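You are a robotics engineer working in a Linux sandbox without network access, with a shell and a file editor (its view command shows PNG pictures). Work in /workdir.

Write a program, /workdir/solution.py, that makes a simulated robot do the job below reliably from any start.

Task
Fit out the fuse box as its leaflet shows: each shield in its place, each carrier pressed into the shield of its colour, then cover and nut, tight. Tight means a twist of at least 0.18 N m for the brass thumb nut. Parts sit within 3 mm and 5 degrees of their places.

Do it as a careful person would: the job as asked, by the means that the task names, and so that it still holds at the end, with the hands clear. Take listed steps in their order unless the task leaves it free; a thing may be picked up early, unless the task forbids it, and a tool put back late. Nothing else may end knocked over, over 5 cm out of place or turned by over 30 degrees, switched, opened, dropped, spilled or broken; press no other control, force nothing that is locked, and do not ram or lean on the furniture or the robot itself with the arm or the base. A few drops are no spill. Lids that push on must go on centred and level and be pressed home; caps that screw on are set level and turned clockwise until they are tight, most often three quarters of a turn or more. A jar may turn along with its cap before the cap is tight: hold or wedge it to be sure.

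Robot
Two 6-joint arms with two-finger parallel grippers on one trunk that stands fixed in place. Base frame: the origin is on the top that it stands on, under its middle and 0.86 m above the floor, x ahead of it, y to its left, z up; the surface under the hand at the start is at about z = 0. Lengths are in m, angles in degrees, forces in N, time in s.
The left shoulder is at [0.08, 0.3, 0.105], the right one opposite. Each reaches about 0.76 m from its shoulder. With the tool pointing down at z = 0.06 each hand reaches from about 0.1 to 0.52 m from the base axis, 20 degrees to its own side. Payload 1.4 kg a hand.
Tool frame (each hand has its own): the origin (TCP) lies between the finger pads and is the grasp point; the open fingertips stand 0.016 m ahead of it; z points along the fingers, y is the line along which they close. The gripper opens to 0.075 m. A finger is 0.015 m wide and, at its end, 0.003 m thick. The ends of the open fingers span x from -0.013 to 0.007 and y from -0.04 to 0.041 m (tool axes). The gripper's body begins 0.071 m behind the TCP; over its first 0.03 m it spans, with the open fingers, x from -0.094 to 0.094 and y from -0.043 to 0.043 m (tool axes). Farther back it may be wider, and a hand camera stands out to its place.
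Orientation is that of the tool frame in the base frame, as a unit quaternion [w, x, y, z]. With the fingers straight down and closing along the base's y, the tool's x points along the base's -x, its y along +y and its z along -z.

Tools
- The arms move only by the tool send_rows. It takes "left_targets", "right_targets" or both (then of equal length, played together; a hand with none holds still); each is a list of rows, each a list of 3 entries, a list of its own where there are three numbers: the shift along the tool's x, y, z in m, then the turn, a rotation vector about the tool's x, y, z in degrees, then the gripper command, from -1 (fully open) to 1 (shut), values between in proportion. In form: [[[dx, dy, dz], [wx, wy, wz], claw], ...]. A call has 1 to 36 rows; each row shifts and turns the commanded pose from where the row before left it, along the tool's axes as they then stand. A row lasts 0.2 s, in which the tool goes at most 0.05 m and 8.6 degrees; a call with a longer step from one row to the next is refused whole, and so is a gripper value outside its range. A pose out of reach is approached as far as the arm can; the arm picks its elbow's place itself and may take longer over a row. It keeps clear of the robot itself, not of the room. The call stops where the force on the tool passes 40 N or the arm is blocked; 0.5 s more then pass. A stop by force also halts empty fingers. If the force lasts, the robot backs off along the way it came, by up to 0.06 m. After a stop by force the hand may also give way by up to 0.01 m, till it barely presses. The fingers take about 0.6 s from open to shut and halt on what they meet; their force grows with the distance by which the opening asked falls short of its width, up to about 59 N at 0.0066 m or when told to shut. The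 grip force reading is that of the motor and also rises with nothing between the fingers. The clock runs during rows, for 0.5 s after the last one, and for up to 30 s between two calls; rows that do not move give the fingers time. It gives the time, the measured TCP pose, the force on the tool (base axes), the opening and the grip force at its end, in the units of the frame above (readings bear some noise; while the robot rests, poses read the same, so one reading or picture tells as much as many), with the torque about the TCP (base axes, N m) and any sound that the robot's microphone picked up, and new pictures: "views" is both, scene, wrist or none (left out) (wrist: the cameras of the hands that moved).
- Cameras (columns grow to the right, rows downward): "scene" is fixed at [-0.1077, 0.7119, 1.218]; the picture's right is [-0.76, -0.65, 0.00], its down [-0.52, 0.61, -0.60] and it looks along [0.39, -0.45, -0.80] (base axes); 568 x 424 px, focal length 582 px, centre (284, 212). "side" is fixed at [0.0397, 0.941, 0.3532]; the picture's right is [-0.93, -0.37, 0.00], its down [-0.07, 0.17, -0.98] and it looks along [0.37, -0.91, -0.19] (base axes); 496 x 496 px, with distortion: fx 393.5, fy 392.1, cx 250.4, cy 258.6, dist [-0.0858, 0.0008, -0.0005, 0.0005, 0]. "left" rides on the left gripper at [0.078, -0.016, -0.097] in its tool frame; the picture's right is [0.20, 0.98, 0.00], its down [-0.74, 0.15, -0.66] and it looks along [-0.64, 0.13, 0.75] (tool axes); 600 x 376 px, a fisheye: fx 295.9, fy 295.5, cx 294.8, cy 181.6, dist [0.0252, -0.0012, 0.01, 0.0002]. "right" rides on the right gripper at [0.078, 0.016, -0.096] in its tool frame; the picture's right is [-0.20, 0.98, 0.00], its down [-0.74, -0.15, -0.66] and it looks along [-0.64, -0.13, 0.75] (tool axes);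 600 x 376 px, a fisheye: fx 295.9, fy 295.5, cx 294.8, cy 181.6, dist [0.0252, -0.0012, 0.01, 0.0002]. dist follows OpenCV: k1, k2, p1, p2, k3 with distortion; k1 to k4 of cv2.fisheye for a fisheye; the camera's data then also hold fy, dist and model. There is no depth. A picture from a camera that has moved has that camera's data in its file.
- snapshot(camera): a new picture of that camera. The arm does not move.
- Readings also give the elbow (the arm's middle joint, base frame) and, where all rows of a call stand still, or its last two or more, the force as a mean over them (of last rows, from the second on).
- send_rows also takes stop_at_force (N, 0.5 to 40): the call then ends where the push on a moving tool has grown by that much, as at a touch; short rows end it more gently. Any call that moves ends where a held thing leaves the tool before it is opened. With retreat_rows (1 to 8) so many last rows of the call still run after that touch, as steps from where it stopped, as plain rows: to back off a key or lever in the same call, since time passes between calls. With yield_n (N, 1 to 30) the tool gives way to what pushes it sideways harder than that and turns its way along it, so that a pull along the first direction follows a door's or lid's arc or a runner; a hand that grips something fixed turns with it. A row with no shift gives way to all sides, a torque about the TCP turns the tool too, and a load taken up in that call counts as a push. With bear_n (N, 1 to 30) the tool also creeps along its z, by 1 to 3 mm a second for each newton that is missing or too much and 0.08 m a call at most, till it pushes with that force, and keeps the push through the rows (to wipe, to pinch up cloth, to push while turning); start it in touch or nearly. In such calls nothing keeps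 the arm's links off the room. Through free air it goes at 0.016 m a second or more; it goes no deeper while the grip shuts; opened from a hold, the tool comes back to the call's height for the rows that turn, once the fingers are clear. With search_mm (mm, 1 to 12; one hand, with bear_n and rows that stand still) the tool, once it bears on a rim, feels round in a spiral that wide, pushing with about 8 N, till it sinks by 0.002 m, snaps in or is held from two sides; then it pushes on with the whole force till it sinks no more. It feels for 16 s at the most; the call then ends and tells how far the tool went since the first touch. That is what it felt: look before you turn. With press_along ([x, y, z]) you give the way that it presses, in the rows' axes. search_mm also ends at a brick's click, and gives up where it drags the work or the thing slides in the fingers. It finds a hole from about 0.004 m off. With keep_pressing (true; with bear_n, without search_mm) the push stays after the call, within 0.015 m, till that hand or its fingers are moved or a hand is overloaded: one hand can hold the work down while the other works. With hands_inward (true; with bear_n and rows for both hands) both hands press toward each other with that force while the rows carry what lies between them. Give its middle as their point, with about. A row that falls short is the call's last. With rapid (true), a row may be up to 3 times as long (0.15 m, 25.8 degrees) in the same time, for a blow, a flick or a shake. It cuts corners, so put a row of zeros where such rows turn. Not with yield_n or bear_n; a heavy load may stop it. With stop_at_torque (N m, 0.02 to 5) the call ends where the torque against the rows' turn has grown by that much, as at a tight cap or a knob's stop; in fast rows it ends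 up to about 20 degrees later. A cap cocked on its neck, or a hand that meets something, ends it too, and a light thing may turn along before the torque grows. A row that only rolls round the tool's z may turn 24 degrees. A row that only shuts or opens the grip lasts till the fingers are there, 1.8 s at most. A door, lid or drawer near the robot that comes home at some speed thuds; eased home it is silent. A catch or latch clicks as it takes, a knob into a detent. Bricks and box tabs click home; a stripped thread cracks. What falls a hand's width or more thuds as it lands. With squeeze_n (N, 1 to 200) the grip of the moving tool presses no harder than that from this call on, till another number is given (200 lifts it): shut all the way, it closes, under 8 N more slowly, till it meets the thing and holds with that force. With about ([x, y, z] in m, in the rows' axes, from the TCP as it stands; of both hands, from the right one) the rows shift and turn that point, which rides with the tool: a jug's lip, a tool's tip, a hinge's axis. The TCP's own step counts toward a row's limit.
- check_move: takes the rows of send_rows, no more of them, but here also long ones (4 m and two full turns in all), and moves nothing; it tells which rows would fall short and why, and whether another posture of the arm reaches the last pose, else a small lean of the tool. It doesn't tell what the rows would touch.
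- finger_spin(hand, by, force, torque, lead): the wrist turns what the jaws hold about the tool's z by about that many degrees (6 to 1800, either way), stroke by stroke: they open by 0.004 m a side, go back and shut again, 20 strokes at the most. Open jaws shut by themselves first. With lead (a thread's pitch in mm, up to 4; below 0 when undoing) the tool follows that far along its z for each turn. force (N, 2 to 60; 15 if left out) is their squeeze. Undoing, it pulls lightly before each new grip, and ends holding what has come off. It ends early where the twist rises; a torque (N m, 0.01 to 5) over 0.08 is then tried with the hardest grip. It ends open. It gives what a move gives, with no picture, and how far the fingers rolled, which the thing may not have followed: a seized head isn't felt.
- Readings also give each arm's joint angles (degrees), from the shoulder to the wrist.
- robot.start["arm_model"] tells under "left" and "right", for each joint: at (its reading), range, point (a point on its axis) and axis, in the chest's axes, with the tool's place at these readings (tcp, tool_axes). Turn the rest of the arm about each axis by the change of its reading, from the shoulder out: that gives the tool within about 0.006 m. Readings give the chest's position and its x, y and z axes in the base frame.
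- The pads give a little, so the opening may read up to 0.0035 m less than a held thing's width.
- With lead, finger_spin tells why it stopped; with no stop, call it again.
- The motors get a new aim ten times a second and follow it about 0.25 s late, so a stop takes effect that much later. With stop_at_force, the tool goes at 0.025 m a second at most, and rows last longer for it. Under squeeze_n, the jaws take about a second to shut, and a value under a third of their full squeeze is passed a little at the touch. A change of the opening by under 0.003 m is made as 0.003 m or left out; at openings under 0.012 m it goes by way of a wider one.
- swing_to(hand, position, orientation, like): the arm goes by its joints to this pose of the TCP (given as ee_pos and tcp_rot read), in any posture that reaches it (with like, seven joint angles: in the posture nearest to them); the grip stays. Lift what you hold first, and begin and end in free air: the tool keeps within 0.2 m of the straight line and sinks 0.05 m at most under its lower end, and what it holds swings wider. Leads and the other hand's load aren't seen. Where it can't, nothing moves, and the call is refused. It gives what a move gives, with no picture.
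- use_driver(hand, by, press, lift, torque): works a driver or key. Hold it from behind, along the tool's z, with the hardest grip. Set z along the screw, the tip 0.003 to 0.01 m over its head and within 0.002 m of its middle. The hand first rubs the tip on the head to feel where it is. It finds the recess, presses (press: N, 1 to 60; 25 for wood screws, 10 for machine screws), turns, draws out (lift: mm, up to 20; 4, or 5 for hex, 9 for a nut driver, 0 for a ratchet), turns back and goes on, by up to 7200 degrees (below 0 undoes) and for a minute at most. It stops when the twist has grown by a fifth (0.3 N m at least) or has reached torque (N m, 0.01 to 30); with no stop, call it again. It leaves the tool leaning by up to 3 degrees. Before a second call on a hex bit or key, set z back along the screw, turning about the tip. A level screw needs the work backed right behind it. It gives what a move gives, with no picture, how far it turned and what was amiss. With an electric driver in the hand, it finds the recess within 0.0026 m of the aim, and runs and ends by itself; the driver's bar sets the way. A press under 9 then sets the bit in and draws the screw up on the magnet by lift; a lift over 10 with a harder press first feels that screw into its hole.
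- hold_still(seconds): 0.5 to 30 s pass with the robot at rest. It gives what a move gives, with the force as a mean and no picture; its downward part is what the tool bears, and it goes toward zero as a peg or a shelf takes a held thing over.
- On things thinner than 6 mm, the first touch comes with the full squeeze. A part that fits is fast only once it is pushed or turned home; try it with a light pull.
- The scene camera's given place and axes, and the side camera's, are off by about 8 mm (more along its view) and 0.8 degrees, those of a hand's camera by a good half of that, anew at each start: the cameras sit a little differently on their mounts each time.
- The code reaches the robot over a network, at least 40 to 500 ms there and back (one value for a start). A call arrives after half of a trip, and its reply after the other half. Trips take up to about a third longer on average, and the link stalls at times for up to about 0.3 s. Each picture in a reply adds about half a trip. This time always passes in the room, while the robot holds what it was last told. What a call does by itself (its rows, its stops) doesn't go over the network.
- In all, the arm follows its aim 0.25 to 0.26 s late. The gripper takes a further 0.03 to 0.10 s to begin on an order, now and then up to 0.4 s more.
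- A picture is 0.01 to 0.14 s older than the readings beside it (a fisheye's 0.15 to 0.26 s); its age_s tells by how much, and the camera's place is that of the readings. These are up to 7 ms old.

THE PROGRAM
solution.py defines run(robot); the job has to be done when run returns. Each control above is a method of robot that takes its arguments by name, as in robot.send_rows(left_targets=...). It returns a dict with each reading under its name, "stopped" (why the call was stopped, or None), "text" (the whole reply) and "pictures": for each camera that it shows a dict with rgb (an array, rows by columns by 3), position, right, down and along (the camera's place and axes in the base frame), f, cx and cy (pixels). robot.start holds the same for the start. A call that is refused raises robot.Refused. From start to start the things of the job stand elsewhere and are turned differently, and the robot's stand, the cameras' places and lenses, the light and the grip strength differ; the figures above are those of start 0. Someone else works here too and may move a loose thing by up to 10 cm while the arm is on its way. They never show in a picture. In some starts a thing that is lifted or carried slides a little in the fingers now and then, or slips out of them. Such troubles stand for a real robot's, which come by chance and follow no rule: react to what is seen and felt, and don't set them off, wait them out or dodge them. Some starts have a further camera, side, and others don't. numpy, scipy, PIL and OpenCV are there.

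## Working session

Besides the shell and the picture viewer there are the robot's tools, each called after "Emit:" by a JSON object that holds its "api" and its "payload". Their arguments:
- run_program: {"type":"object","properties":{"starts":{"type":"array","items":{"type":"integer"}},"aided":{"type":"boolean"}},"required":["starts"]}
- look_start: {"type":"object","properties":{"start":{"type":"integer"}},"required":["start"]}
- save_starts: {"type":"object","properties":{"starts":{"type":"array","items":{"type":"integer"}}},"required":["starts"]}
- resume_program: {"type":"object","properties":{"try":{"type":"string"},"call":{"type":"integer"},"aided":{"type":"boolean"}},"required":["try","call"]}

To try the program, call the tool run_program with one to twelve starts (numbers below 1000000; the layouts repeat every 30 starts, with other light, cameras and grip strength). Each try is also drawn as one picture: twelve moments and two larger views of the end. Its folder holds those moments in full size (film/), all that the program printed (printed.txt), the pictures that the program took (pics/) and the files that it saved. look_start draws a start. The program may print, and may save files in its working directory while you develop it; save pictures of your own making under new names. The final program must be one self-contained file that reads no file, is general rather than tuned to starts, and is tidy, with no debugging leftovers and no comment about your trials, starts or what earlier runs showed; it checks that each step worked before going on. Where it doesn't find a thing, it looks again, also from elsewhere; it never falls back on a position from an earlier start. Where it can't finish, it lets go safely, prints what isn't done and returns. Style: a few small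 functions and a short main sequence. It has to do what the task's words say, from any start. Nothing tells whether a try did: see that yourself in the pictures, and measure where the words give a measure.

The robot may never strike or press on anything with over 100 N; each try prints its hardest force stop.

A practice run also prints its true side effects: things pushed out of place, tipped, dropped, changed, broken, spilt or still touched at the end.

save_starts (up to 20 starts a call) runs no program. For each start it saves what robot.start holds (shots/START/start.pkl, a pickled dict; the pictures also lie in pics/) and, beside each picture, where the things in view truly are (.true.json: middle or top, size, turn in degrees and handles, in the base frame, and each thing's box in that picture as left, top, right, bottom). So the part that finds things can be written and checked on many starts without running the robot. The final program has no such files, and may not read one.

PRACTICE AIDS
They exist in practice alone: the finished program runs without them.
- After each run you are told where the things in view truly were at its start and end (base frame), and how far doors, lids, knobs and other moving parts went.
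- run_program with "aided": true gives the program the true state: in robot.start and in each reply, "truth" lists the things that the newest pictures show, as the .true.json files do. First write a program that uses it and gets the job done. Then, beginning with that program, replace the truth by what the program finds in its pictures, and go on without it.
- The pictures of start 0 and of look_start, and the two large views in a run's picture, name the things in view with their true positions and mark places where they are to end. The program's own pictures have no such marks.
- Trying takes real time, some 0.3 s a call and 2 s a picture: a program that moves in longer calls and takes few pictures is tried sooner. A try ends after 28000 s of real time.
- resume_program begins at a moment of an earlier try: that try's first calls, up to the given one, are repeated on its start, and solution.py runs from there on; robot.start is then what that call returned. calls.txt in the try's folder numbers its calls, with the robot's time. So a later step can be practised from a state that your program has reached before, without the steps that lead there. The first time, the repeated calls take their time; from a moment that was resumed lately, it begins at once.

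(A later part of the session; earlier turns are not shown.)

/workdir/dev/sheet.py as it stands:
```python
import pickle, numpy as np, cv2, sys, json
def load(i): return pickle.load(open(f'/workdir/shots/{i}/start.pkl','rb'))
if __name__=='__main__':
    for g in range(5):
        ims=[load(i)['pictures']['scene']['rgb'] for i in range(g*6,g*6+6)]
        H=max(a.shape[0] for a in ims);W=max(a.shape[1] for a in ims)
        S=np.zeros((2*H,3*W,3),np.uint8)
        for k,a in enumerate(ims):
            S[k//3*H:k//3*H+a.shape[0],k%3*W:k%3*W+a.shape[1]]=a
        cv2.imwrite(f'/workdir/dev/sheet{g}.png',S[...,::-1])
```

View /workdir/dev/sheet0.png

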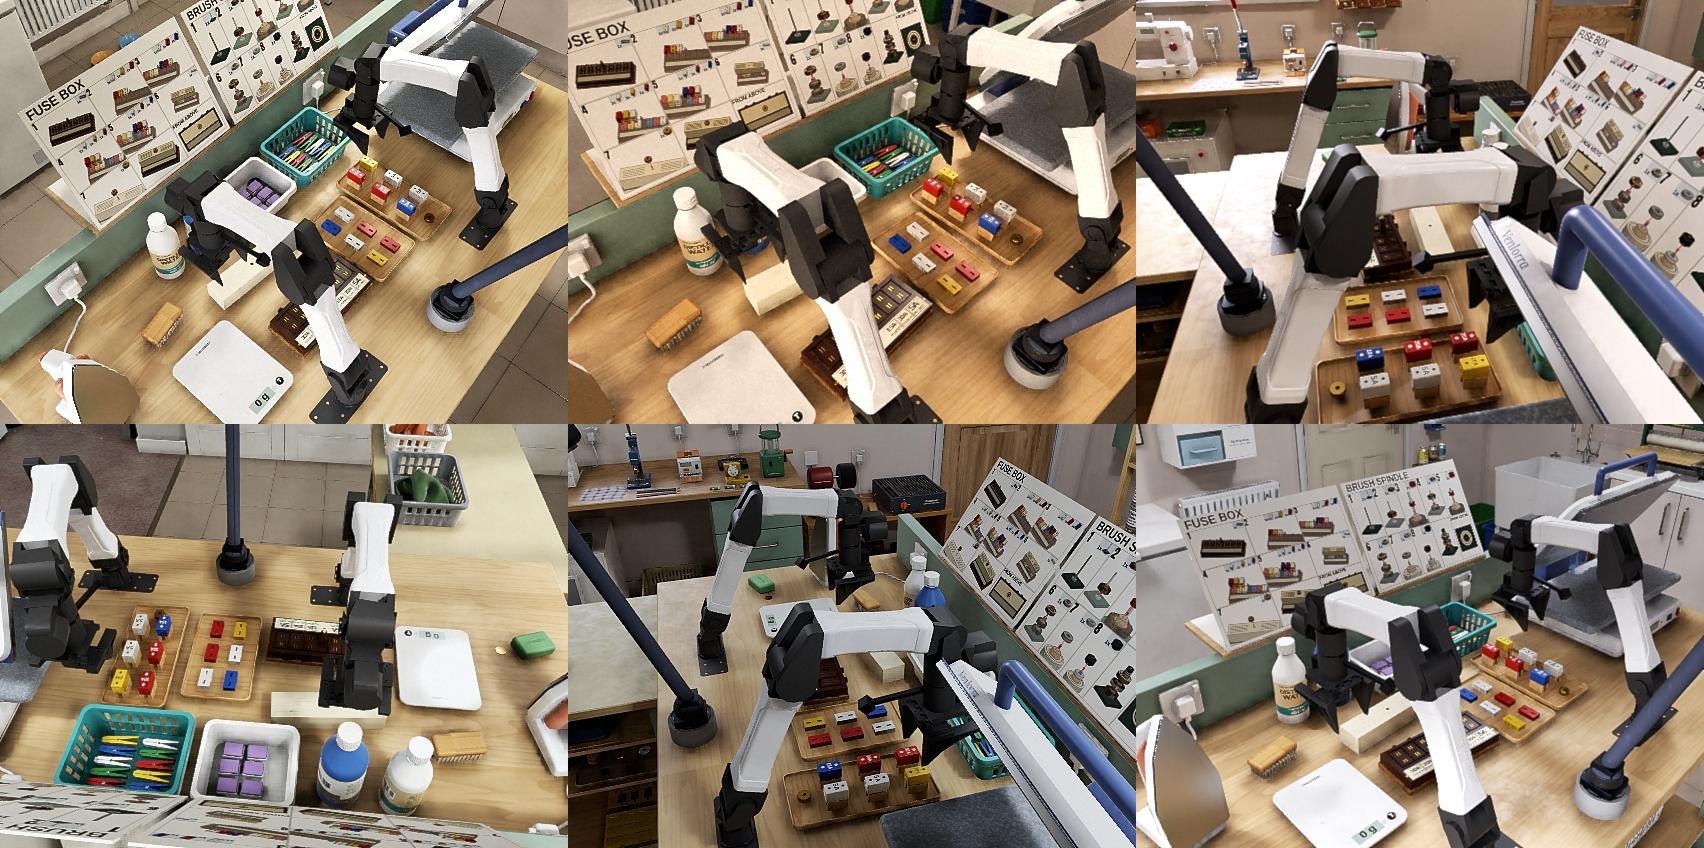

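```bash
cd /workdir; python3 - <<'E'
import pickle, json, numpy as np, glob
for i in range(30):
    T={}
    for f in glob.glob(f'shots/{i}/pics/*.true.json'):
        for t in json.load(open(f))['things']:
            T[(t['name'],tuple(t.get('centre',[0])))]=t
    g=lambda n:[t for t in T.values() if t['name']==n]
    f=lambda n:' '.join(f"{t['centre'][0]:.3f} {t['centre'][1]:.3f} {t.get('yaw')}" for t in g(n))
    print(i,'B',f('fuse box base'),'|C',f('fuse box cover'),'|N',f('brass thumb nut'),'|Y',f('yellow fuse shield'),'|YC',f('yellow fuse carrier'), [t for t in T.values() if 'size' not in t], {t['name'] for t in T.values() if 'fuse' not in t['name']}-{'brass thumb nut','carrier tray'})
E
python3 - <<'E'
import pickle,cv2
d=pickle.load(open('/workdir/shots/0/start.pkl','rb'))
a=d['pictures']['scene']['rgb']
cv2.imwrite('/workdir/dev/t.png',cv2.resize(a[10:240,10:260,::-1],None,fx=5,fy=5,interpolation=cv2.INTER_CUBIC))
E
```

```text
0 B 0.234 0.183 -91.0 |C 0.416 0.220 -96.0 |N 0.178 -0.195 -90.0 |Y 0.208 -0.008 -90.0 |YC 0.395 -0.223 -90.0 [] set()
1 B 0.230 0.192 -84.0 |C 0.415 0.207 -96.0 |N 0.197 -0.212 -86.0 |Y 0.208 -0.008 -90.0 |YC 0.416 -0.224 -86.0 [] set()
2 B 0.272 0.186 -85.0 |C 0.395 0.185 -90.0 |N 0.160 -0.213 -88.0 |Y 0.208 -0.008 -90.0 |YC 0.378 -0.234 -88.0 [] set()
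3 B 0.237 0.237 -92.0 |C 0.415 0.253 -85.0 |N 0.178 -0.158 -89.0 |Y 0.208 0.042 -90.0 |YC 0.396 -0.181 -89.0 [] set()
4 B 0.312 0.140 -92.0 |C 0.466 0.164 -82.0 |N 0.194 -0.257 -91.0 |Y 0.258 -0.058 -90.0 |YC 0.411 -0.288 -91.0 [] set()
5 B 0.304 0.137 -95.0 |C 0.458 0.150 -87.0 |N 0.251 -0.245 -91.0 |Y 0.258 -0.058 -90.0 |YC 0.468 -0.275 -91.0 [] set()
6 B 0.257 0.189 -87.0 |C 0.404 0.207 -88.0 |N 0.180 -0.195 -93.0 |Y 0.208 -0.008 -90.0 |YC 0.395 -0.232 -93.0 [] set()
7 B 0.242 0.195 -92.0 |C 0.411 0.206 -90.0 |N 0.178 -0.195 -90.0 |Y 0.208 -0.008 -90.0 |YC 0.395 -0.223 -90.0 [] set()
8 B 0.271 0.194 -81.0 |C 0.395 0.185 -90.0 |N 0.169 -0.200 -90.0 |Y 0.208 -0.008 -90.0 |YC 0.386 -0.229 -90.0 [] set()
9 B 0.273 0.140 -82.0 |C 0.462 0.147 -90.0 |N 0.229 -0.254 -92.0 |Y 0.258 -0.058 -90.0 |YC 0.445 -0.288 -92.0 [] set()
10 B 0.259 0.186 -91.0 |C 0.411 0.219 -92.0 |N 0.149 -0.200 -90.0 |Y 0.208 -0.008 -90.0 |YC 0.367 -0.227 -90.0 [] set()
11 B 0.324 0.136 -93.0 |C 0.467 0.146 -87.0 |N 0.218 -0.251 -88.0 |Y 0.258 -0.058 -90.0 |YC 0.436 -0.272 -88.0 [] set()
12 B 0.267 0.187 -88.0 |C 0.406 0.204 -91.0 |N 0.166 -0.207 -89.0 |Y 0.208 -0.008 -90.0 |YC 0.384 -0.232 -89.0 [] set()
13 B 0.211 0.193 -93.0 |C 0.413 0.210 -89.0 |N 0.173 -0.211 -89.0 |Y 0.208 -0.008 -90.0 |YC 0.391 -0.235 -89.0 [] set()
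14 B 0.245 0.145 -96.0 |C 0.420 0.158 -85.0 |N 0.181 -0.250 -90.0 |Y 0.208 -0.058 -90.0 |YC 0.397 -0.279 -90.0 [] set()
15 B 0.222 0.185 -89.0 |C 0.415 0.219 -86.0 |N 0.170 -0.206 -91.0 |Y 0.208 -0.008 -90.0 |YC 0.387 -0.237 -91.0 [] set()
16 B 0.209 0.195 -87.0 |C 0.395 0.185 -90.0 |N 0.195 -0.213 -86.0 |Y 0.208 -0.008 -90.0 |YC 0.413 -0.225 -86.0 [] set()
17 B 0.259 0.194 -83.0 |C 0.395 0.185 -90.0 |N 0.173 -0.213 -87.0 |Y 0.208 -0.008 -90.0 |YC 0.391 -0.229 -87.0 [] set()
18 B 0.250 0.191 -81.0 |C 0.399 0.185 -90.0 |N 0.190 -0.200 -93.0 |Y 0.208 -0.008 -90.0 |YC 0.405 -0.239 -93.0 [] set()
19 B 0.199 0.139 -83.0 |C 0.395 0.135 -90.0 |N 0.153 -0.254 -89.0 |Y 0.208 -0.058 -90.0 |YC 0.371 -0.276 -89.0 [] {'nail brush'}
20 B 0.213 0.189 -94.0 |C 0.413 0.208 -94.0 |N 0.198 -0.201 -89.0 |Y 0.208 -0.008 -90.0 |YC 0.416 -0.223 -89.0 [] set()
21 B 0.241 0.192 -100.0 |C 0.412 0.201 -98.0 |N 0.196 -0.213 -87.0 |Y 0.208 -0.008 -90.0 |YC 0.415 -0.228 -87.0 [] set()
22 B 0.246 0.143 -94.0 |C 0.468 0.137 -97.0 |N 0.209 -0.247 -94.0 |Y 0.258 -0.058 -90.0 |YC 0.424 -0.288 -94.0 [] set()
23 B 0.223 0.192 -96.0 |C 0.416 0.223 -85.0 |N 0.145 -0.205 -90.0 |Y 0.208 -0.008 -90.0 |YC 0.362 -0.233 -90.0 [{'name': 'peg jaw', 'centre': [0.512, -0.204, 0.009], 'handles': [[0.507, -0.173, 0.009]], 'moves': 'turns', 'axis': [0.0, 0.0, -1.0], 'pivot': [0.516, -0.204, 0.009], 'now': -0.0, 'shut_open': [0.0, 17.0]}] {'peg jaw'}
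24 B 0.302 0.192 -89.0 |C 0.469 0.210 -84.0 |N 0.218 -0.197 -94.0 |Y 0.258 -0.008 -90.0 |YC 0.432 -0.240 -94.0 [] set()
25 B 0.218 0.191 -83.0 |C 0.413 0.204 -92.0 |N 0.187 -0.196 -91.0 |Y 0.208 -0.008 -90.0 |YC 0.404 -0.228 -91.0 [] set()
26 B 0.250 0.190 -87.0 |C 0.395 0.185 -90.0 |N 0.163 -0.208 -90.0 |Y 0.208 -0.008 -90.0 |YC 0.380 -0.235 -90.0 [] set()
27 B 0.266 0.193 -91.0 |C 0.412 0.187 -95.0 |N 0.177 -0.212 -87.0 |Y 0.208 -0.008 -90.0 |YC 0.395 -0.227 -87.0 [] set()
28 B 0.218 0.193 -97.0 |C 0.412 0.204 -86.0 |N 0.168 -0.195 -92.0 |Y 0.208 -0.008 -90.0 |YC 0.384 -0.229 -92.0 [] set()
29 B 0.234 0.240 -86.0 |C 0.410 0.256 -95.0 |N 0.161 -0.162 -89.0 |Y 0.208 0.042 -90.0 |YC 0.379 -0.184 -89.0 [] set()
```

View /workdir/dev/t.png

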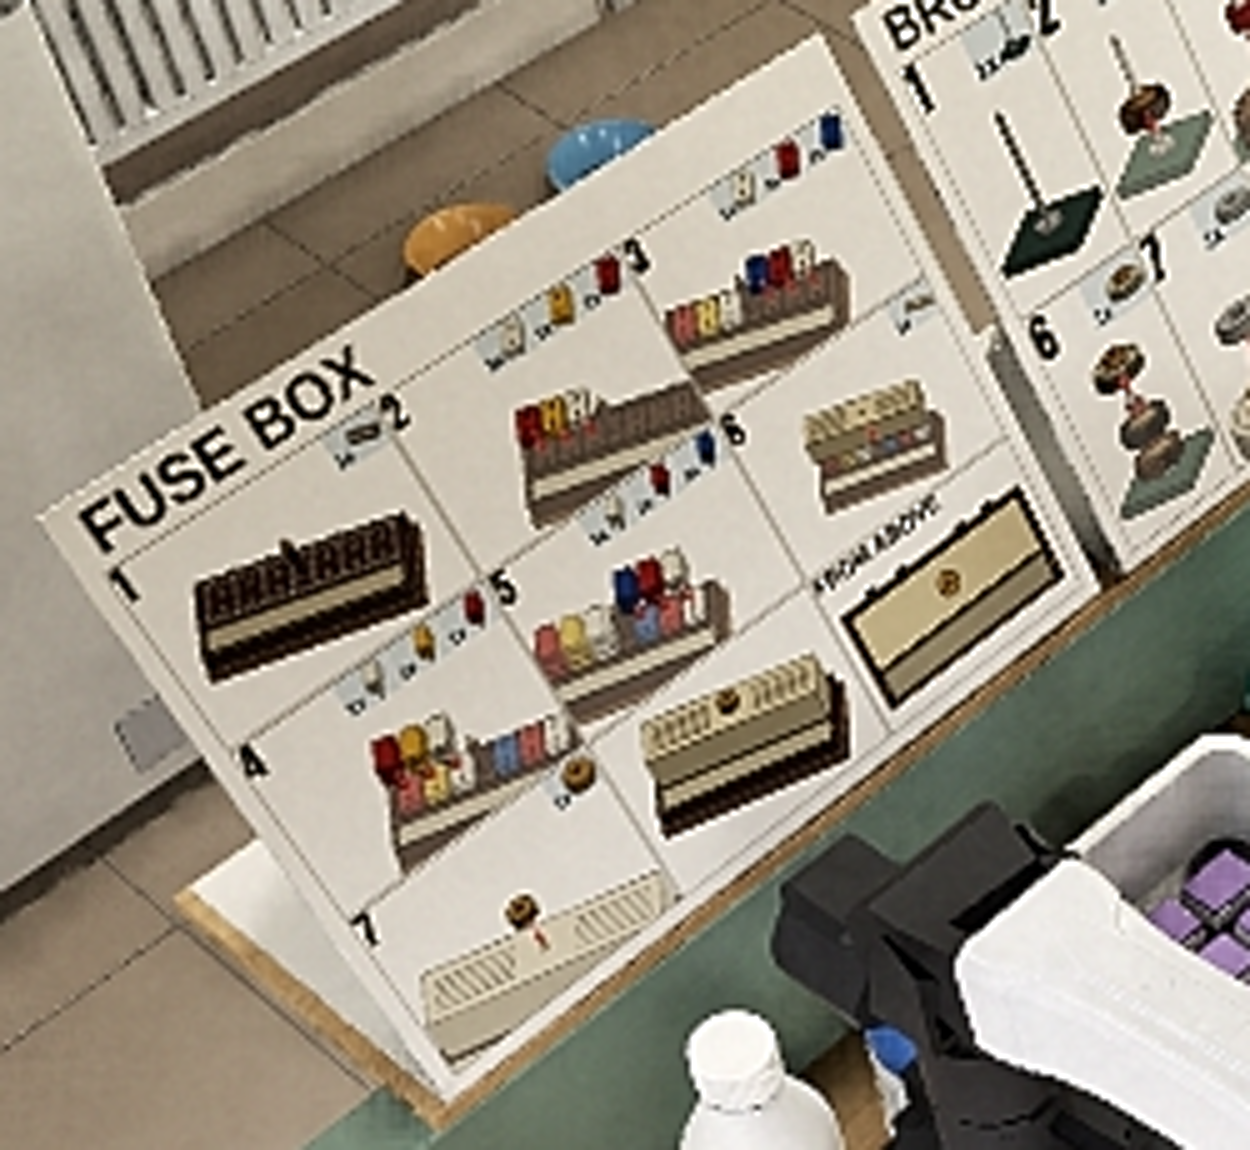

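```bash
cd /workdir; python3 - <<'E'
import pickle,cv2,numpy as np,sys
sys.path.insert(0,'dev')
from sheet import load
# rectify leaflet guess: plane estimate from start 0
def proj(c,P):
    d=P-c['position']; z=d@c['along']; return np.stack([c['f']*(d@c['right'])/z+c['cx'],c['f']*(d@c['down'])/z+c['cy']],-1)
ims=[]
for i in [1,5,7,9,13,14,17,18,21,25,27,28]:
    a=load(i)['pictures']['scene']['rgb']
    ims.append(cv2.resize(a[0:230,0:260,::-1],None,fx=1.8,fy=1.8,interpolation=cv2.INTER_CUBIC))
S=np.vstack([np.hstack(ims[k:k+4]) for k in (0,4,8)])
cv2.imwrite('dev/t.png',S)
E
```

```text
(no output)
```

View /workdir/dev/t.png

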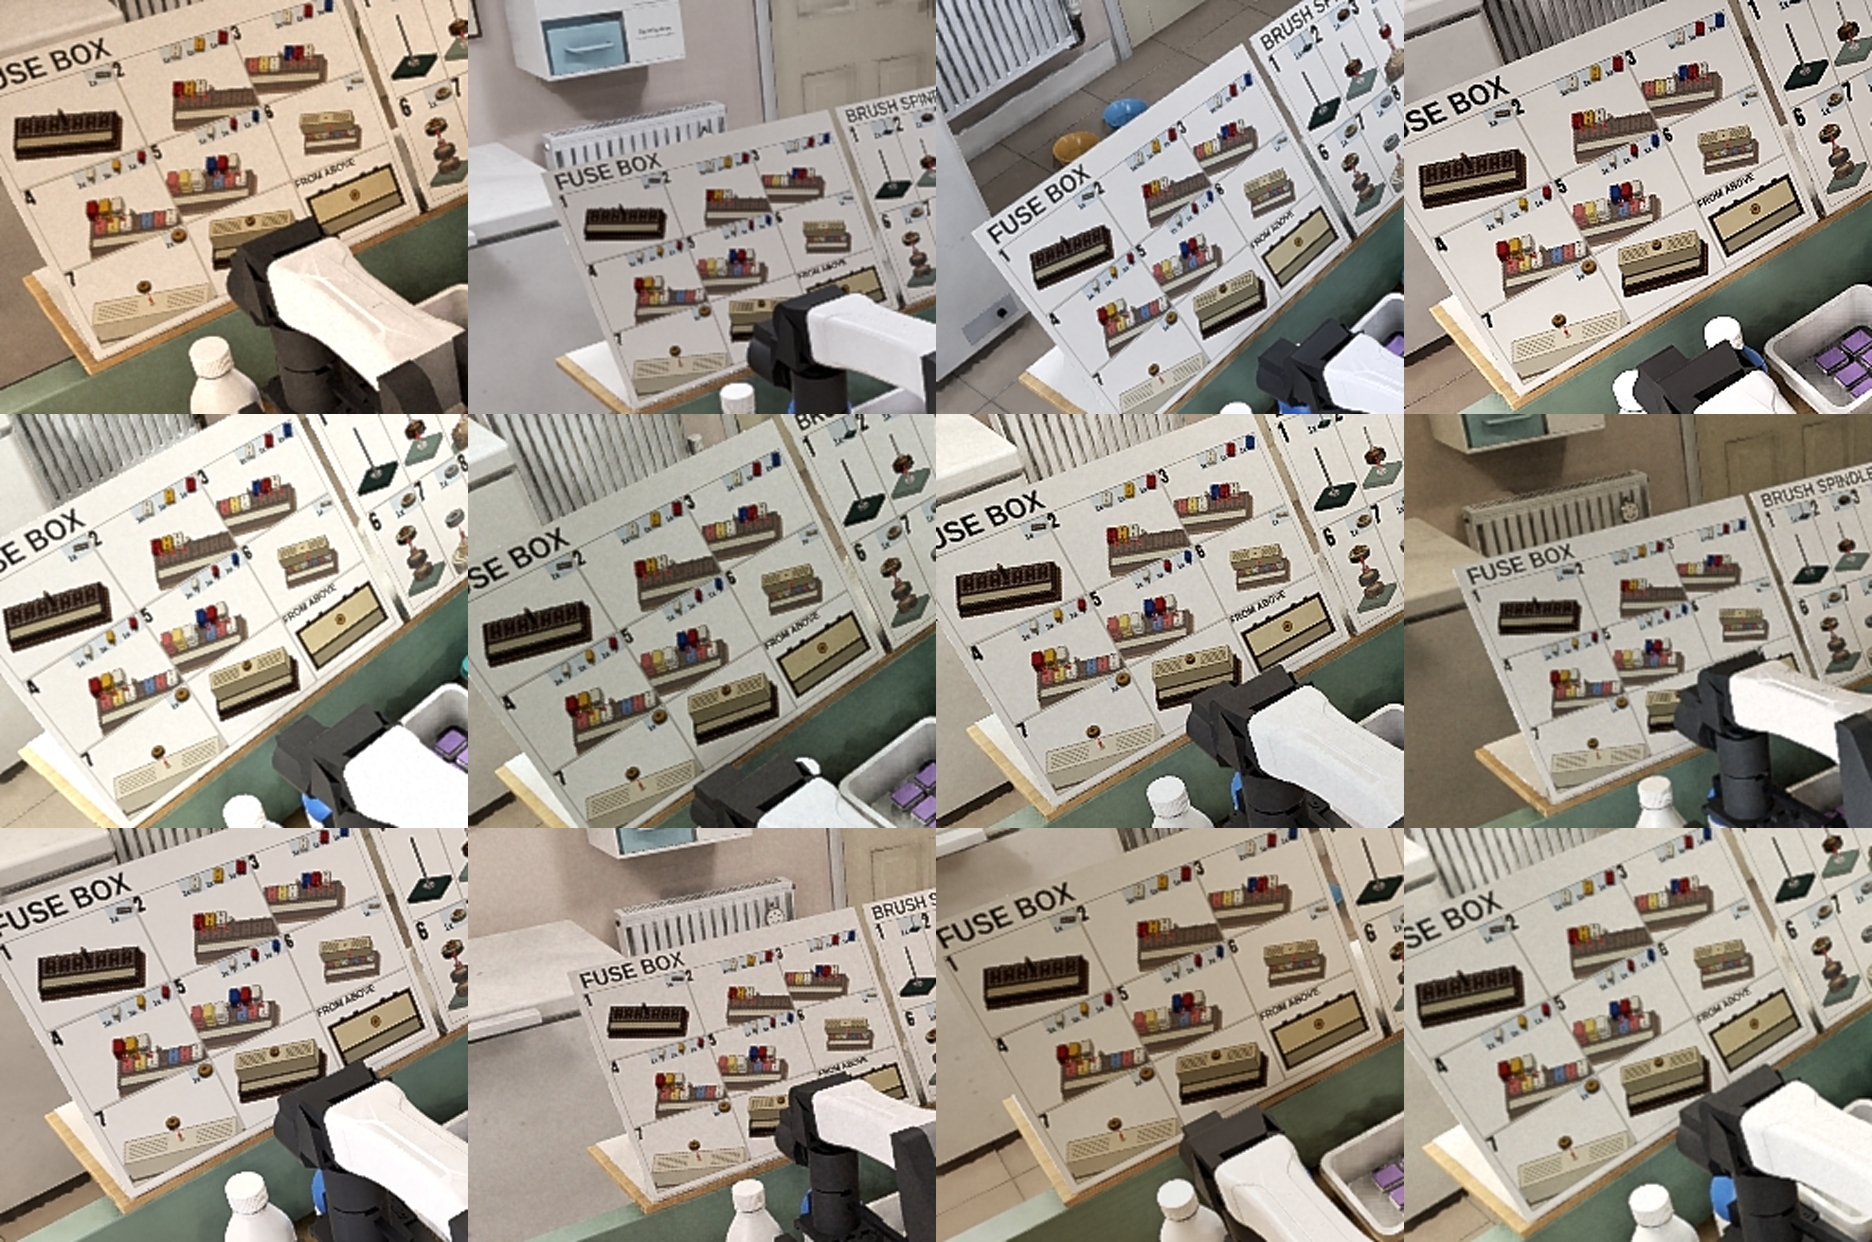

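```bash
cd /workdir; cat > dev/base0.py <<'E'
import numpy as np, pickle, cv2, os, time
from scipy.spatial.transform import Rotation as Rot
LOG=[]
def quat_R(q): return Rot.from_quat([q[1],q[2],q[3],q[0]]).as_matrix()
def R_quat(R):
    x,y,z,w=Rot.from_matrix(R).as_quat(); return [float(w),float(x),float(y),float(z)]
DOWN=np.diag([-1.,1.,-1.])
def down(yaw=0,pitch=0):
    return Rot.from_euler('z',yaw,degrees=True).as_matrix()@Rot.from_euler('y',pitch,degrees=True).as_matrix()@DOWN
class Arm:
    def __init__(s,robot,side):
        s.robot=robot;s.side=side;s.grip=-1.;s.take(robot.start);s.cp=s.p.copy();s.cR=s.R.copy()
    def take(s,r):
        s.r=r;s.p=np.array(r[s.side+'_ee_pos']);s.R=quat_R(r[s.side+'_tcp_rot']);LOG.append(r);return r
    def rows(s,p,R,step=0.03,turn=8.,n=None):
        rv=Rot.from_matrix(s.cR.T@R).as_rotvec()
        n=n or max(1,int(np.ceil(max(np.linalg.norm(p-s.cp)/step,np.degrees(np.linalg.norm(rv))/turn))))
        rows=[];Rk=s.cR;dR=Rot.from_rotvec(rv/n).as_matrix()
        for k in range(n):
            rows.append([(Rk.T@(p-s.cp)/n).tolist(),np.degrees(rv/n).tolist(),s.grip]);Rk=Rk@dR
        s.cp=np.array(p,float);s.cR=R
        return rows
    def send(s,rows,**k):
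        return s.take(s.robot.send_rows(**{s.side+'_targets':rows},**k))
    def go(s,p,R=None,hold=1,step=0.03,**k):
        R=s.cR if R is None else R
        r=s.send(s.rows(np.array(p,float),R,step)+[[[0,0,0],[0,0,0],s.grip]]*hold,**k)
        s.show();return r
    def show(s,tag=''):
        r=s.r
        print(tag,s.side,'t',r['time'],'cmd',np.round(s.cp*1000,1),'err',np.round((s.p-s.cp)*1000,1),'rot',np.round(np.degrees(Rot.from_matrix(s.R@s.cR.T).as_rotvec()),2),'F',r[s.side+'_contact_force'],'w',r[s.side+'_grip_width'],'q',r[s.side+'_joint angles'],r['stopped'])
def save():
    pickle.dump(LOG,open('log.pkl','wb'))
E
cat > dev/e1.py <<'E'
def run(robot):
    try:
        print(os.getcwd(), os.path.exists('/workdir/dev/base0.py'), os.cpu_count())
        L=Arm(robot,'left');Rr=Arm(robot,'right')
        print(robot.start.keys())
        T={t['name']:t for t in robot.start['truth']}
        b=np.array(T['fuse box base']['centre'])
        r=L.go([0.35,0.2,0.2],views='both');print(r['text'])
        L.go([b[0]+0.02,b[1],0.2],views='wrist')
        L.go([b[0]+0.02,b[1],0.13],views='wrist')
        L.go([b[0]+0.02,b[1]+0.06,0.11],views='wrist')
        L.go([b[0]+0.02,b[1]-0.06,0.11],views='wrist')
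        L.go([b[0]+0.02,b[1]-0.06,0.14])
        L.go([b[0]+0.06,b[1],0.14],down(0,30),views='wrist')
        L.go([b[0]+0.02,b[1],0.14],down(-90),views='both')
        L.go([b[0]+0.02,b[1]-0.06,0.11],down(-90),views='wrist')
        L.go([b[0]+0.02,b[1]-0.06,0.14],down(-90))
        L.go([0.28,-0.03,0.14],down(-90),views='both')
        L.go([0.28,-0.008,0.05],down(-90),views='wrist')
        L.go([0.28,-0.008,0.14],down(-90))
        L.go([0.28,-0.008,0.14],down(0),views='both')
        L.go([0.28,-0.008,0.05],down(0),views='wrist')
        L.go([0.28,-0.008,0.14],down(0))
        L.go([0.3,-0.15,0.16],down(-50),views='both') if 0 else 0
        L.go([0.38,0.22,0.14],down(0),views='wrist')
        Rr.go([0.28,-0.19,0.16],down(0),views='wrist')
        Rr.go([0.235,-0.19,0.08],down(0),views='wrist')
        Rr.go([0.235,-0.19,0.14],down(0))
        Rr.go([0.235,-0.19,0.10],down(90),views='both')
    finally: save()
E
cat dev/base0.py dev/e1.py > solution.py
```

```text
(no output)
```

Emit:
{"api": "run_program", "payload": {"starts": [0], "aided": true}}

```text
start 0: the program ran to its end; ended at 41 s after 21 calls; force stops 0; side effects: none; picture: runs/003_start0/film.png
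truly, at the start (base frame, m): fuse box base middle [0.234, 0.183, 0.044], turned -91.0 degrees; red fuse shield middle [0.28, -0.063, 0.01], turned -90.0 degrees; yellow fuse shield middle [0.208, -0.008, 0.01], turned -90.0 degrees; white fuse shield middle [0.352, -0.063, 0.01], turned -90.0 degrees; blue fuse shield middle [0.352, -0.008, 0.01], turned -90.0 degrees; red fuse shield middle [0.208, -0.063, 0.01], turned -90.0 degrees; white fuse shield middle [0.28, -0.008, 0.01], turned -90.0 degrees; fuse box cover middle [0.416, 0.22, 0.023], turned -96.0 degrees; red fuse carrier middle [0.315, -0.167, 0.029], turned -90.0 degrees; yellow fuse carrier middle [0.395, -0.223, 0.029], turned -90.0 degrees; white fuse carrier middle [0.235, -0.223, 0.029], turned -90.0 degrees; blue fuse carrier middle [0.235, -0.167, 0.029], turned -90.0 degrees; red fuse carrier middle [0.395, -0.167, 0.029], turned -90.0 degrees; white fuse carrier middle [0.315, -0.223, 0.029], turned -90.0 degrees; brass thumb nut middle [0.178, -0.195, 0.011], turned -90.0 degrees; carrier tray middle [0.29, -0.195, 0.013], turned -90.0 degrees
truly, at the end (base frame, m): fuse box base middle [0.234, 0.183, 0.044], turned -91.0 degrees; red fuse shield middle [0.28, -0.063, 0.01], turned -90.0 degrees; yellow fuse shield middle [0.208, -0.008, 0.01], turned -90.0 degrees; white fuse shield middle [0.352, -0.063, 0.01], turned -90.0 degrees; blue fuse shield middle [0.352, -0.008, 0.01], turned -90.0 degrees; red fuse shield middle [0.208, -0.063, 0.01], turned -90.0 degrees; white fuse shield middle [0.28, -0.007, 0.01], turned -90.0 degrees; fuse box cover middle [0.416, 0.22, 0.023], turned -96.0 degrees; red fuse carrier middle [0.315, -0.167, 0.029], turned -90.0 degrees; yellow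 fuse carrier middle [0.395, -0.223, 0.029], turned -90.0 degrees; white fuse carrier middle [0.235, -0.223, 0.029], turned -90.0 degrees; blue fuse carrier middle [0.235, -0.167, 0.029], turned -90.0 degrees; red fuse carrier middle [0.395, -0.167, 0.029], turned -90.0 degrees; white fuse carrier middle [0.315, -0.223, 0.029], turned -90.0 degrees; brass thumb nut middle [0.178, -0.195, 0.011], turned -90.0 degrees; carrier tray middle [0.29, -0.195, 0.013], turned -90.0 degrees
truly, parts that move: kitchen scale tare button slides from 0 (shut) to 2 (open) mm: -0 at the start, -0 to -0 on the way, -0 at the end
 [-0.7, -0.2, -0.7] w 0.075 q [25.2, 4.7, 0.0, 104.7, 70.3, 89.7, 25.4] None
 left t 10.6 cmd [294. 183. 140.] err [ 12.   31.7 -36.4] rot [  0.14 -11.47   0.08] F [-2.2, 0.6, 0.0] w 0.075 q [14.1, 23.1, 0.0, 87.5, 87.4, 85.6, 13.5] None
 left t 13.9 cmd [254. 183. 140.] err [ 36.7  15.6 -37.1] rot [ -3.42 -17.41   0.57] F [5.6, -2.5, 10.0] w 0.0745 q [36.9, -14.3, 0.0, 123.9, 54.3, 97.6, -53.6] None
 left t 15.6 cmd [254. 123. 110.] err [ 22.   29.5 -44.5] rot [  0.   -11.86  -0.32] F [-0.2, 0.4, 0.1] w 0.075 q [46.5, -2.2, 0.0, 121.5, 52.4, 98.5, -44.4] None
 left t 16.9 cmd [254. 123. 140.] err [ 13.7  29.9 -46.6] rot [  0.16 -11.2   -0.24] F [0.8, 0.1, -0.1] w 0.075 q [47.6, -4.2, 0.0, 116.8, 60.0, 98.3, -43.2] None
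 left t 19.0 cmd [280. -30. 140.] err [ 10.1  30.5 -39.1] rot [ -0.32 -10.87  -0.32] F [-0.4, 1.5, -0.7] w 0.075 q [59.9, 26.1, 0.0, 78.5, 69.6, 99.3, -30.8] None
 left t 20.9 cmd [280.  -8.  50.] err [ 24.1  31.2 -25.2] rot [  0.   -10.22   0.24] F [-2.1, -2.7, 25.5] w 0.0748 q [56.2, 26.8, 0.0, 95.2, 52.3, 98.5, -34.1] None
 left t 22.6 cmd [280.  -8. 140.] err [ 12.   28.5 -41.6] rot [ -0.16 -10.71  -0.32] F [0.1, -0.4, -0.5] w 0.075 q [58.1, 22.5, 0.0, 84.3, 67.4, 99.0, -32.6] None
 left t 25.9 cmd [280.  -8. 140.] err [ 11.7  30.5 -39.8] rot [  0.11 -11.14   0.  ] F [1.5, -1.3, 0.9] w 0.075 q [48.8, 19.3, 0.0, 86.5, 66.9, 98.4, 48.3] None
 left t 27.7 cmd [280.  -8.  50.] err [ 23.3  30.6 -24.7] rot [-1.49 -9.87  0.11] F [-0.1, 5.9, 25.6] w 0.0746 q [46.6, 23.5, 0.0, 98.1, 50.6, 96.1, 46.4] None
 left t 29.5 cmd [280.  -8. 140.] err [ 12.   29.9 -41.2] rot [ -0.34 -11.02   0.  ] F [0.1, 1.3, -0.3] w 0.075 q [48.7, 19.3, 0.0, 86.8, 66.3, 98.0, 48.2] None
 left t 32.2 cmd [380. 220. 140.] err [ 11.9  31.5 -22.9] rot [  0.11 -11.59   0.57] F [-2.1, 0.3, -0.5] w 0.075 q [8.0, 12.8, 0.0, 91.3, 64.5, 91.7, 8.5] None
 right t 33.9 cmd [ 280. -190.  160.] err [ 0.8  1.1 -0.6] rot [ 0.34 -0.23  0.23] F [0.9, -0.3, -0.3] w 0.075 q [22.7, 3.4, 0.0, 93.2, 83.1, 89.8, 22.4] None
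 right t 35.7 cmd [ 235. -190.   80.] err [-2.2  0.2  0.4] rot [0.11 0.11 0.23] F [1.5, -0.4, 1.1] w 0.075 q [26.8, -5.2, 0.0, 119.8, 65.5, 89.8, 26.6] None
 right t 37.2 cmd [ 235. -190.  140.] err [-2.9  0.4  1.3] rot [ 0.34 -0.11  0.23] F [0.0, -0.6, -0.6] w 0.075 q [27.0, -6.5, 0.0, 107.0, 79.2, 89.8, 26.8] None
 right t 40.5 cmd [ 235. -190.  100.] err [-0.3 -0.4  0.3] rot [ 0.    0.16 -0.32] F [0.1, 0.2, 0.5] w 0.075 q [41.3, -8.2, 0.0, 117.8, 70.5, 89.9, -48.4] None
```

```bash
cd /workdir; ls -R runs/003_start0 | head -80; head -c 5000 runs/003_start0/printed.txt; cat runs/003_start0/calls.txt | cut -c1-200
```

```text
runs/003_start0:
calls.txt
film
film.png
log.pkl
pics
printed.txt
solution.py

runs/003_start0/film:
00_0s.png
01_1s.png
02_8s.png
03_8s.png
04_14s.png
05_19s.png
06_26s.png
07_32s.png
08_37s.png
09_37s.png
10_40s.png
11_41s.png

runs/003_start0/pics:
000_left.json
000_left.png
000_right.json
000_right.png
000_scene.json
000_scene.png
000_side.json
000_side.png
001_left.json
001_left.png
001_scene.json
001_scene.png
002_left.json
002_left.png
003_left.json
003_left.png
004_left.json
004_left.png
005_left.json
005_left.png
008_left.json
008_left.png
009_left.json
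009_left.png
009_scene.json
009_scene.png
010_left.json
010_left.png
012_left.json
012_left.png
012_scene.json
012_scene.png
013_left.json
013_left.png
015_left.json
015_left.png
015_scene.json
015_scene.png
016_left.json
016_left.png
018_left.json
018_left.png
020_right.json
020_right.png
021_right.json
021_right.png
024_right.json
024_right.png
024_scene.json
024_scene.png
/workdir/runs/003_start0 True 2
dict_keys(['stopped', 'text', 'time', 'left_ee_pos', 'left_tcp_rot', 'left_contact_force', 'left_moment', 'left_grip_width', 'left_grip_force', 'left_joint angles', 'left_elbow', 'right_ee_pos', 'right_tcp_rot', 'right_contact_force', 'right_moment', 'right_grip_width', 'right_grip_force', 'right_joint angles', 'right_elbow', 'chest position', 'chest axes', 'truth', 'pictures', 'arm_model'])
 left t 1.2 cmd [350. 200. 200.] err [ 26.9  51.  -37.5] rot [ 0.    0.11 -0.23] F [2.0, -1.4, 1.1] w 0.075 q [7.6, 21.3, 0.0, 70.5, 87.8, 89.7, 7.6] None
time: 1.2
left_ee_pos: [0.3769, 0.251, 0.1625]
left_tcp_rot: [0.002, 0.0, 1.0, -0.003]
left_contact_force: [2.0, -1.4, 1.1]
left_moment: [0.0, 0.0, -0.03]
left_grip_width: 0.075
left_grip_force: 0.2
left_joint angles: [7.6, 21.3, 0.0, 70.5, 87.8, 89.7, 7.6]
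left_elbow: [0.1749, 0.2851, 0.351]
left hand out of reach, approached as far as the arm can: row 3 (row 3: joint 4 at its end (1 is at the shoulder); short by 0.017 m and 0.0 degrees)
right_ee_pos: [0.3886, -0.2195, 0.1313]
right_tcp_rot: [0.001, -0.003, 1.0, 0.004]
right_contact_force: [-0.5, 0.7, 1.2]
right_moment: [0.0, 0.01, 0.04]
right_grip_width: 0.075
right_grip_force: 0.0
right_joint angles: [12.1, 24.5, 0.0, 73.3, 82.0, 89.7, 11.8]
right_elbow: [0.187, -0.273, 0.345]
left joints allow a turn about the tool's z of: [130.0, -110.0]
chest position: [-0.0002, -0.0001, 0.1049]
chest axes: [[1.0, 0.0, 0.0], [0.0, 1.0, 0.0], [0.0, 0.0, 1.0]]
 left t 3.1 cmd [254. 183. 200.] err [ 26.6  51.9 -37.4] rot [-0.    0.34 -0.23] F [1.7, -0.4, 0.8] w 0.075 q [13.6, 0.5, 0.0, 95.6, 83.9, 89.7, 13.6] None
 left t 4.6 cmd [254. 183. 130.] err [ 25.6  52.1 -36.2] rot [-0.11  0.11 -0.12] F [0.0, -0.6, 0.3] w 0.075 q [13.6, 0.1, 0.0, 111.6, 68.1, 89.7, 13.7] None
 left t 6.2 cmd [254. 243. 110.] err [ 25.3  50.1 -36.1] rot [-0.    0.34  0.23] F [2.2, 0.0, 1.4] w 0.075 q [1.2, -0.6, 0.0, 117.0, 63.6, 89.7, 1.7] None
 left t 8.0 cmd [254. 123. 110.] err [ 27.   49.7 -36.6] rot [ 0.    0.11 -0.34] F [-2.4, 1.3, -1.1] w 0.075 q [25.5, 5.7, 0.0, 110.4, 63.5, 89.7, 25.4] None
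 left t 9.3 cmd [254. 123. 140.] err [ 27.8  50.9 -37. ] rot [-0.    0.11 -0.  ] F [-0.7, -0.2, -0.7] w 0.075 q [25.2, 4.7, 0.0, 104.7, 70.3, 89.7, 25.4] None
 left t 10.6 cmd [294. 183. 140.] err [ 12.   31.7 -36.4] rot [  0.14 -11.47   0.08] F [-2.2, 0.6, 0.0] w 0.075 q [14.1, 23.1, 0.0, 87.5, 87.4, 85.6, 13.5] None
 left t 13.9 cmd [254. 183. 140.] err [ 36.7  15.6 -37.1] rot [ -3.42 -17.41   0.57] F [5.6, -2.5, 10.0] w 0.0745 q [36.9, -14.3, 0.0, 123.9, 54.3, 97.6, -53.6] None
 left t 15.6 cmd [254. 123. 110.] err [ 22.   29.5 -44.5] rot [  0.   -11.86  -0.32] F [-0.2, 0.4, 0.1] w 0.075 q [46.5, -2.2, 0.0, 121.5, 52.4, 98.5, -44.4] None
 left t 16.9 cmd [254. 123. 140.] err [ 13.7  29.9 -46.6] rot [  0.16 -11.2   -0.24] F [0.8, 0.1, -0.1] w 0.075 q [47.6, -4.2, 0.0, 116.8, 60.0, 98.3, -43.2] None
 left t 19.0 cmd [280. -30. 140.] err [ 10.1  30.5 -39.1] rot [ -0.32 -10.87  -0.32] F [-0.4, 1.5, -0.7] w 0.075 q [59.9, 26.1, 0.0, 78.5, 69.6, 99.3, -30.8] None
 left t 20.9 cmd [280.  -8.  50.] err [ 24.1  31.2 -25.2] rot [  0.   -10.22   0.24] F [-2.1, -2.7, 25.5] w 0.0748 q [56.2, 26.8, 0.0, 95.2, 52.3, 98.5, -34.1] None
 left t 22.6 cmd [280.  -8. 140.] err [ 12.   28.5 -41.6] rot [ -0.16 -10.71  -0.32] F [0.1, -0.4, -0.5] w 0.075 q [58.1, 22.5, 0.0, 84.3, 67.4, 99.0, -32.6] None
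 left t 25.9 cmd [280.  -8. 140.] err [ 11.7  30.5 -39.8] rot [  0.11 -11.14   0.  ] F [1.5, -1.3, 0.9] w 0.075 q [48.8, 19.3, 0.0, 86.5, 66.9, 98.4, 48.3] None
 left t 27.7 cmd [280.  -8.  50.] err [ 23.3  30.6 -24.7] rot [-1.49 -9.87  0.11] F [-0.1, 5.9, 25.6] w 0.0746 q [46.6, 23.5, 0.0, 98.1, 50.6, 96.1, 46.4] None
 left t 29.5 cmd [280.  -8. 140.] err [ 12.   29.9 -41.2] rot [ -0.34 -11.02   0.  ] F [0.1, 1.3, -0.3] w 0.075 q [48.7, 19.3, 0.0, 86.8, 66.3, 98.0, 48.2] None
 left t 32.2 cmd [380. 220. 140.] err [ 11.9  31.5 -22.9] rot [  0.11 -11.59   0.57] F [-2.1, 0.3, -0.5] w 0.075 q [8.0, 12.8, 0.0, 91.3, 64.5, 91.7, 8.5] None
 right t 33.9 cmd [ 280. -190.  160.] err [ 0.8  1.1 -0.6] rot [ 0.34 -0.23  0.23] F [0.9, -0.3, -0.3] w 0.075 q [22.7, 3.4, 0.0, 93.2, 83.1, 89.8, 22.4] None
 right t 35.7 cmd [ 235. -190.   80.] err [-2.2  0.2  0.4] rot [0.11 0.11 0.23] F [1.5, -0.4, 1.1] w 0.075 q [26.8, -5.2, 0.0, 119.8, 65.5, 89.8, 26.6] None
 right t 37.2 cmd [ 235. -190.  140.] err [-2.9  0.4  1.3] rot [ 0.34 -0.11  0.23] F [0.0, -0.6, -0.6] w 0.075 q [27.0, -6.5, 0.0, 107.0, 79.2, 89.8, 26.8] None
 right t 40.5 cmd [ 235. -190.  100.] err [-0.3 -0.4  0.3] rot [ 0.    0.16 -0.32] F [0.1, 0.2, 0.5] w 0.075 q [41.3, -8.2, 0.0, 117.8, 70.5, 89.9, -48.4] None
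1 1.2 s send_rows
2 3.1 s send_rows
3 4.6 s send_rows
4 6.2 s send_rows
5 8.0 s send_rows
6 9.3 s send_rows
7 10.6 s send_rows
8 13.9 s send_rows
9 15.6 s send_rows
10 16.9 s send_rows
11 19.0 s send_rows
12 20.9 s send_rows
13 22.6 s send_rows
14 25.9 s send_rows
15 27.7 s send_rows
16 29.5 s send_rows
17 32.2 s send_rows
18 33.9 s send_rows
19 35.7 s send_rows
20 37.2 s send_rows
21 40.5 s send_rows
```

```bash
cd /workdir; cat > dev/mont.py <<'E'
import sys,cv2,numpy as np
# mont.py out scale cols files...
out,s,c=sys.argv[1],float(sys.argv[2]),int(sys.argv[3])
ims=[]
for f in sys.argv[4:]:
    a=cv2.imread(f); a=cv2.resize(a,None,fx=s,fy=s,interpolation=cv2.INTER_CUBIC if s>1 else cv2.INTER_AREA)
    cv2.putText(a,f.split('/')[-1][:-4],(5,a.shape[0]-8),0,0.5,(0,255,0),1); ims.append(a)
H=max(a.shape[0] for a in ims);W=max(a.shape[1] for a in ims)
S=np.zeros((-(-len(ims)//c)*H,c*W,3),np.uint8)
for k,a in enumerate(ims): S[k//c*H:k//c*H+a.shape[0],k%c*W:k%c*W+a.shape[1]]=a
cv2.imwrite(out,S)
E
cd runs/003_start0/pics; python3 /workdir/dev/mont.py /workdir/dev/t.png 1.5 2 002_left.png 003_left.png 005_left.png 008_left.png 010_left.png 012_left.png;  python3 /workdir/dev/mont.py /workdir/dev/t2.png 1.5 2 015_left.png 016_left.png 018_left.png 020_right.png 021_right.png 024_right.png
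```

```text
(no output)
```

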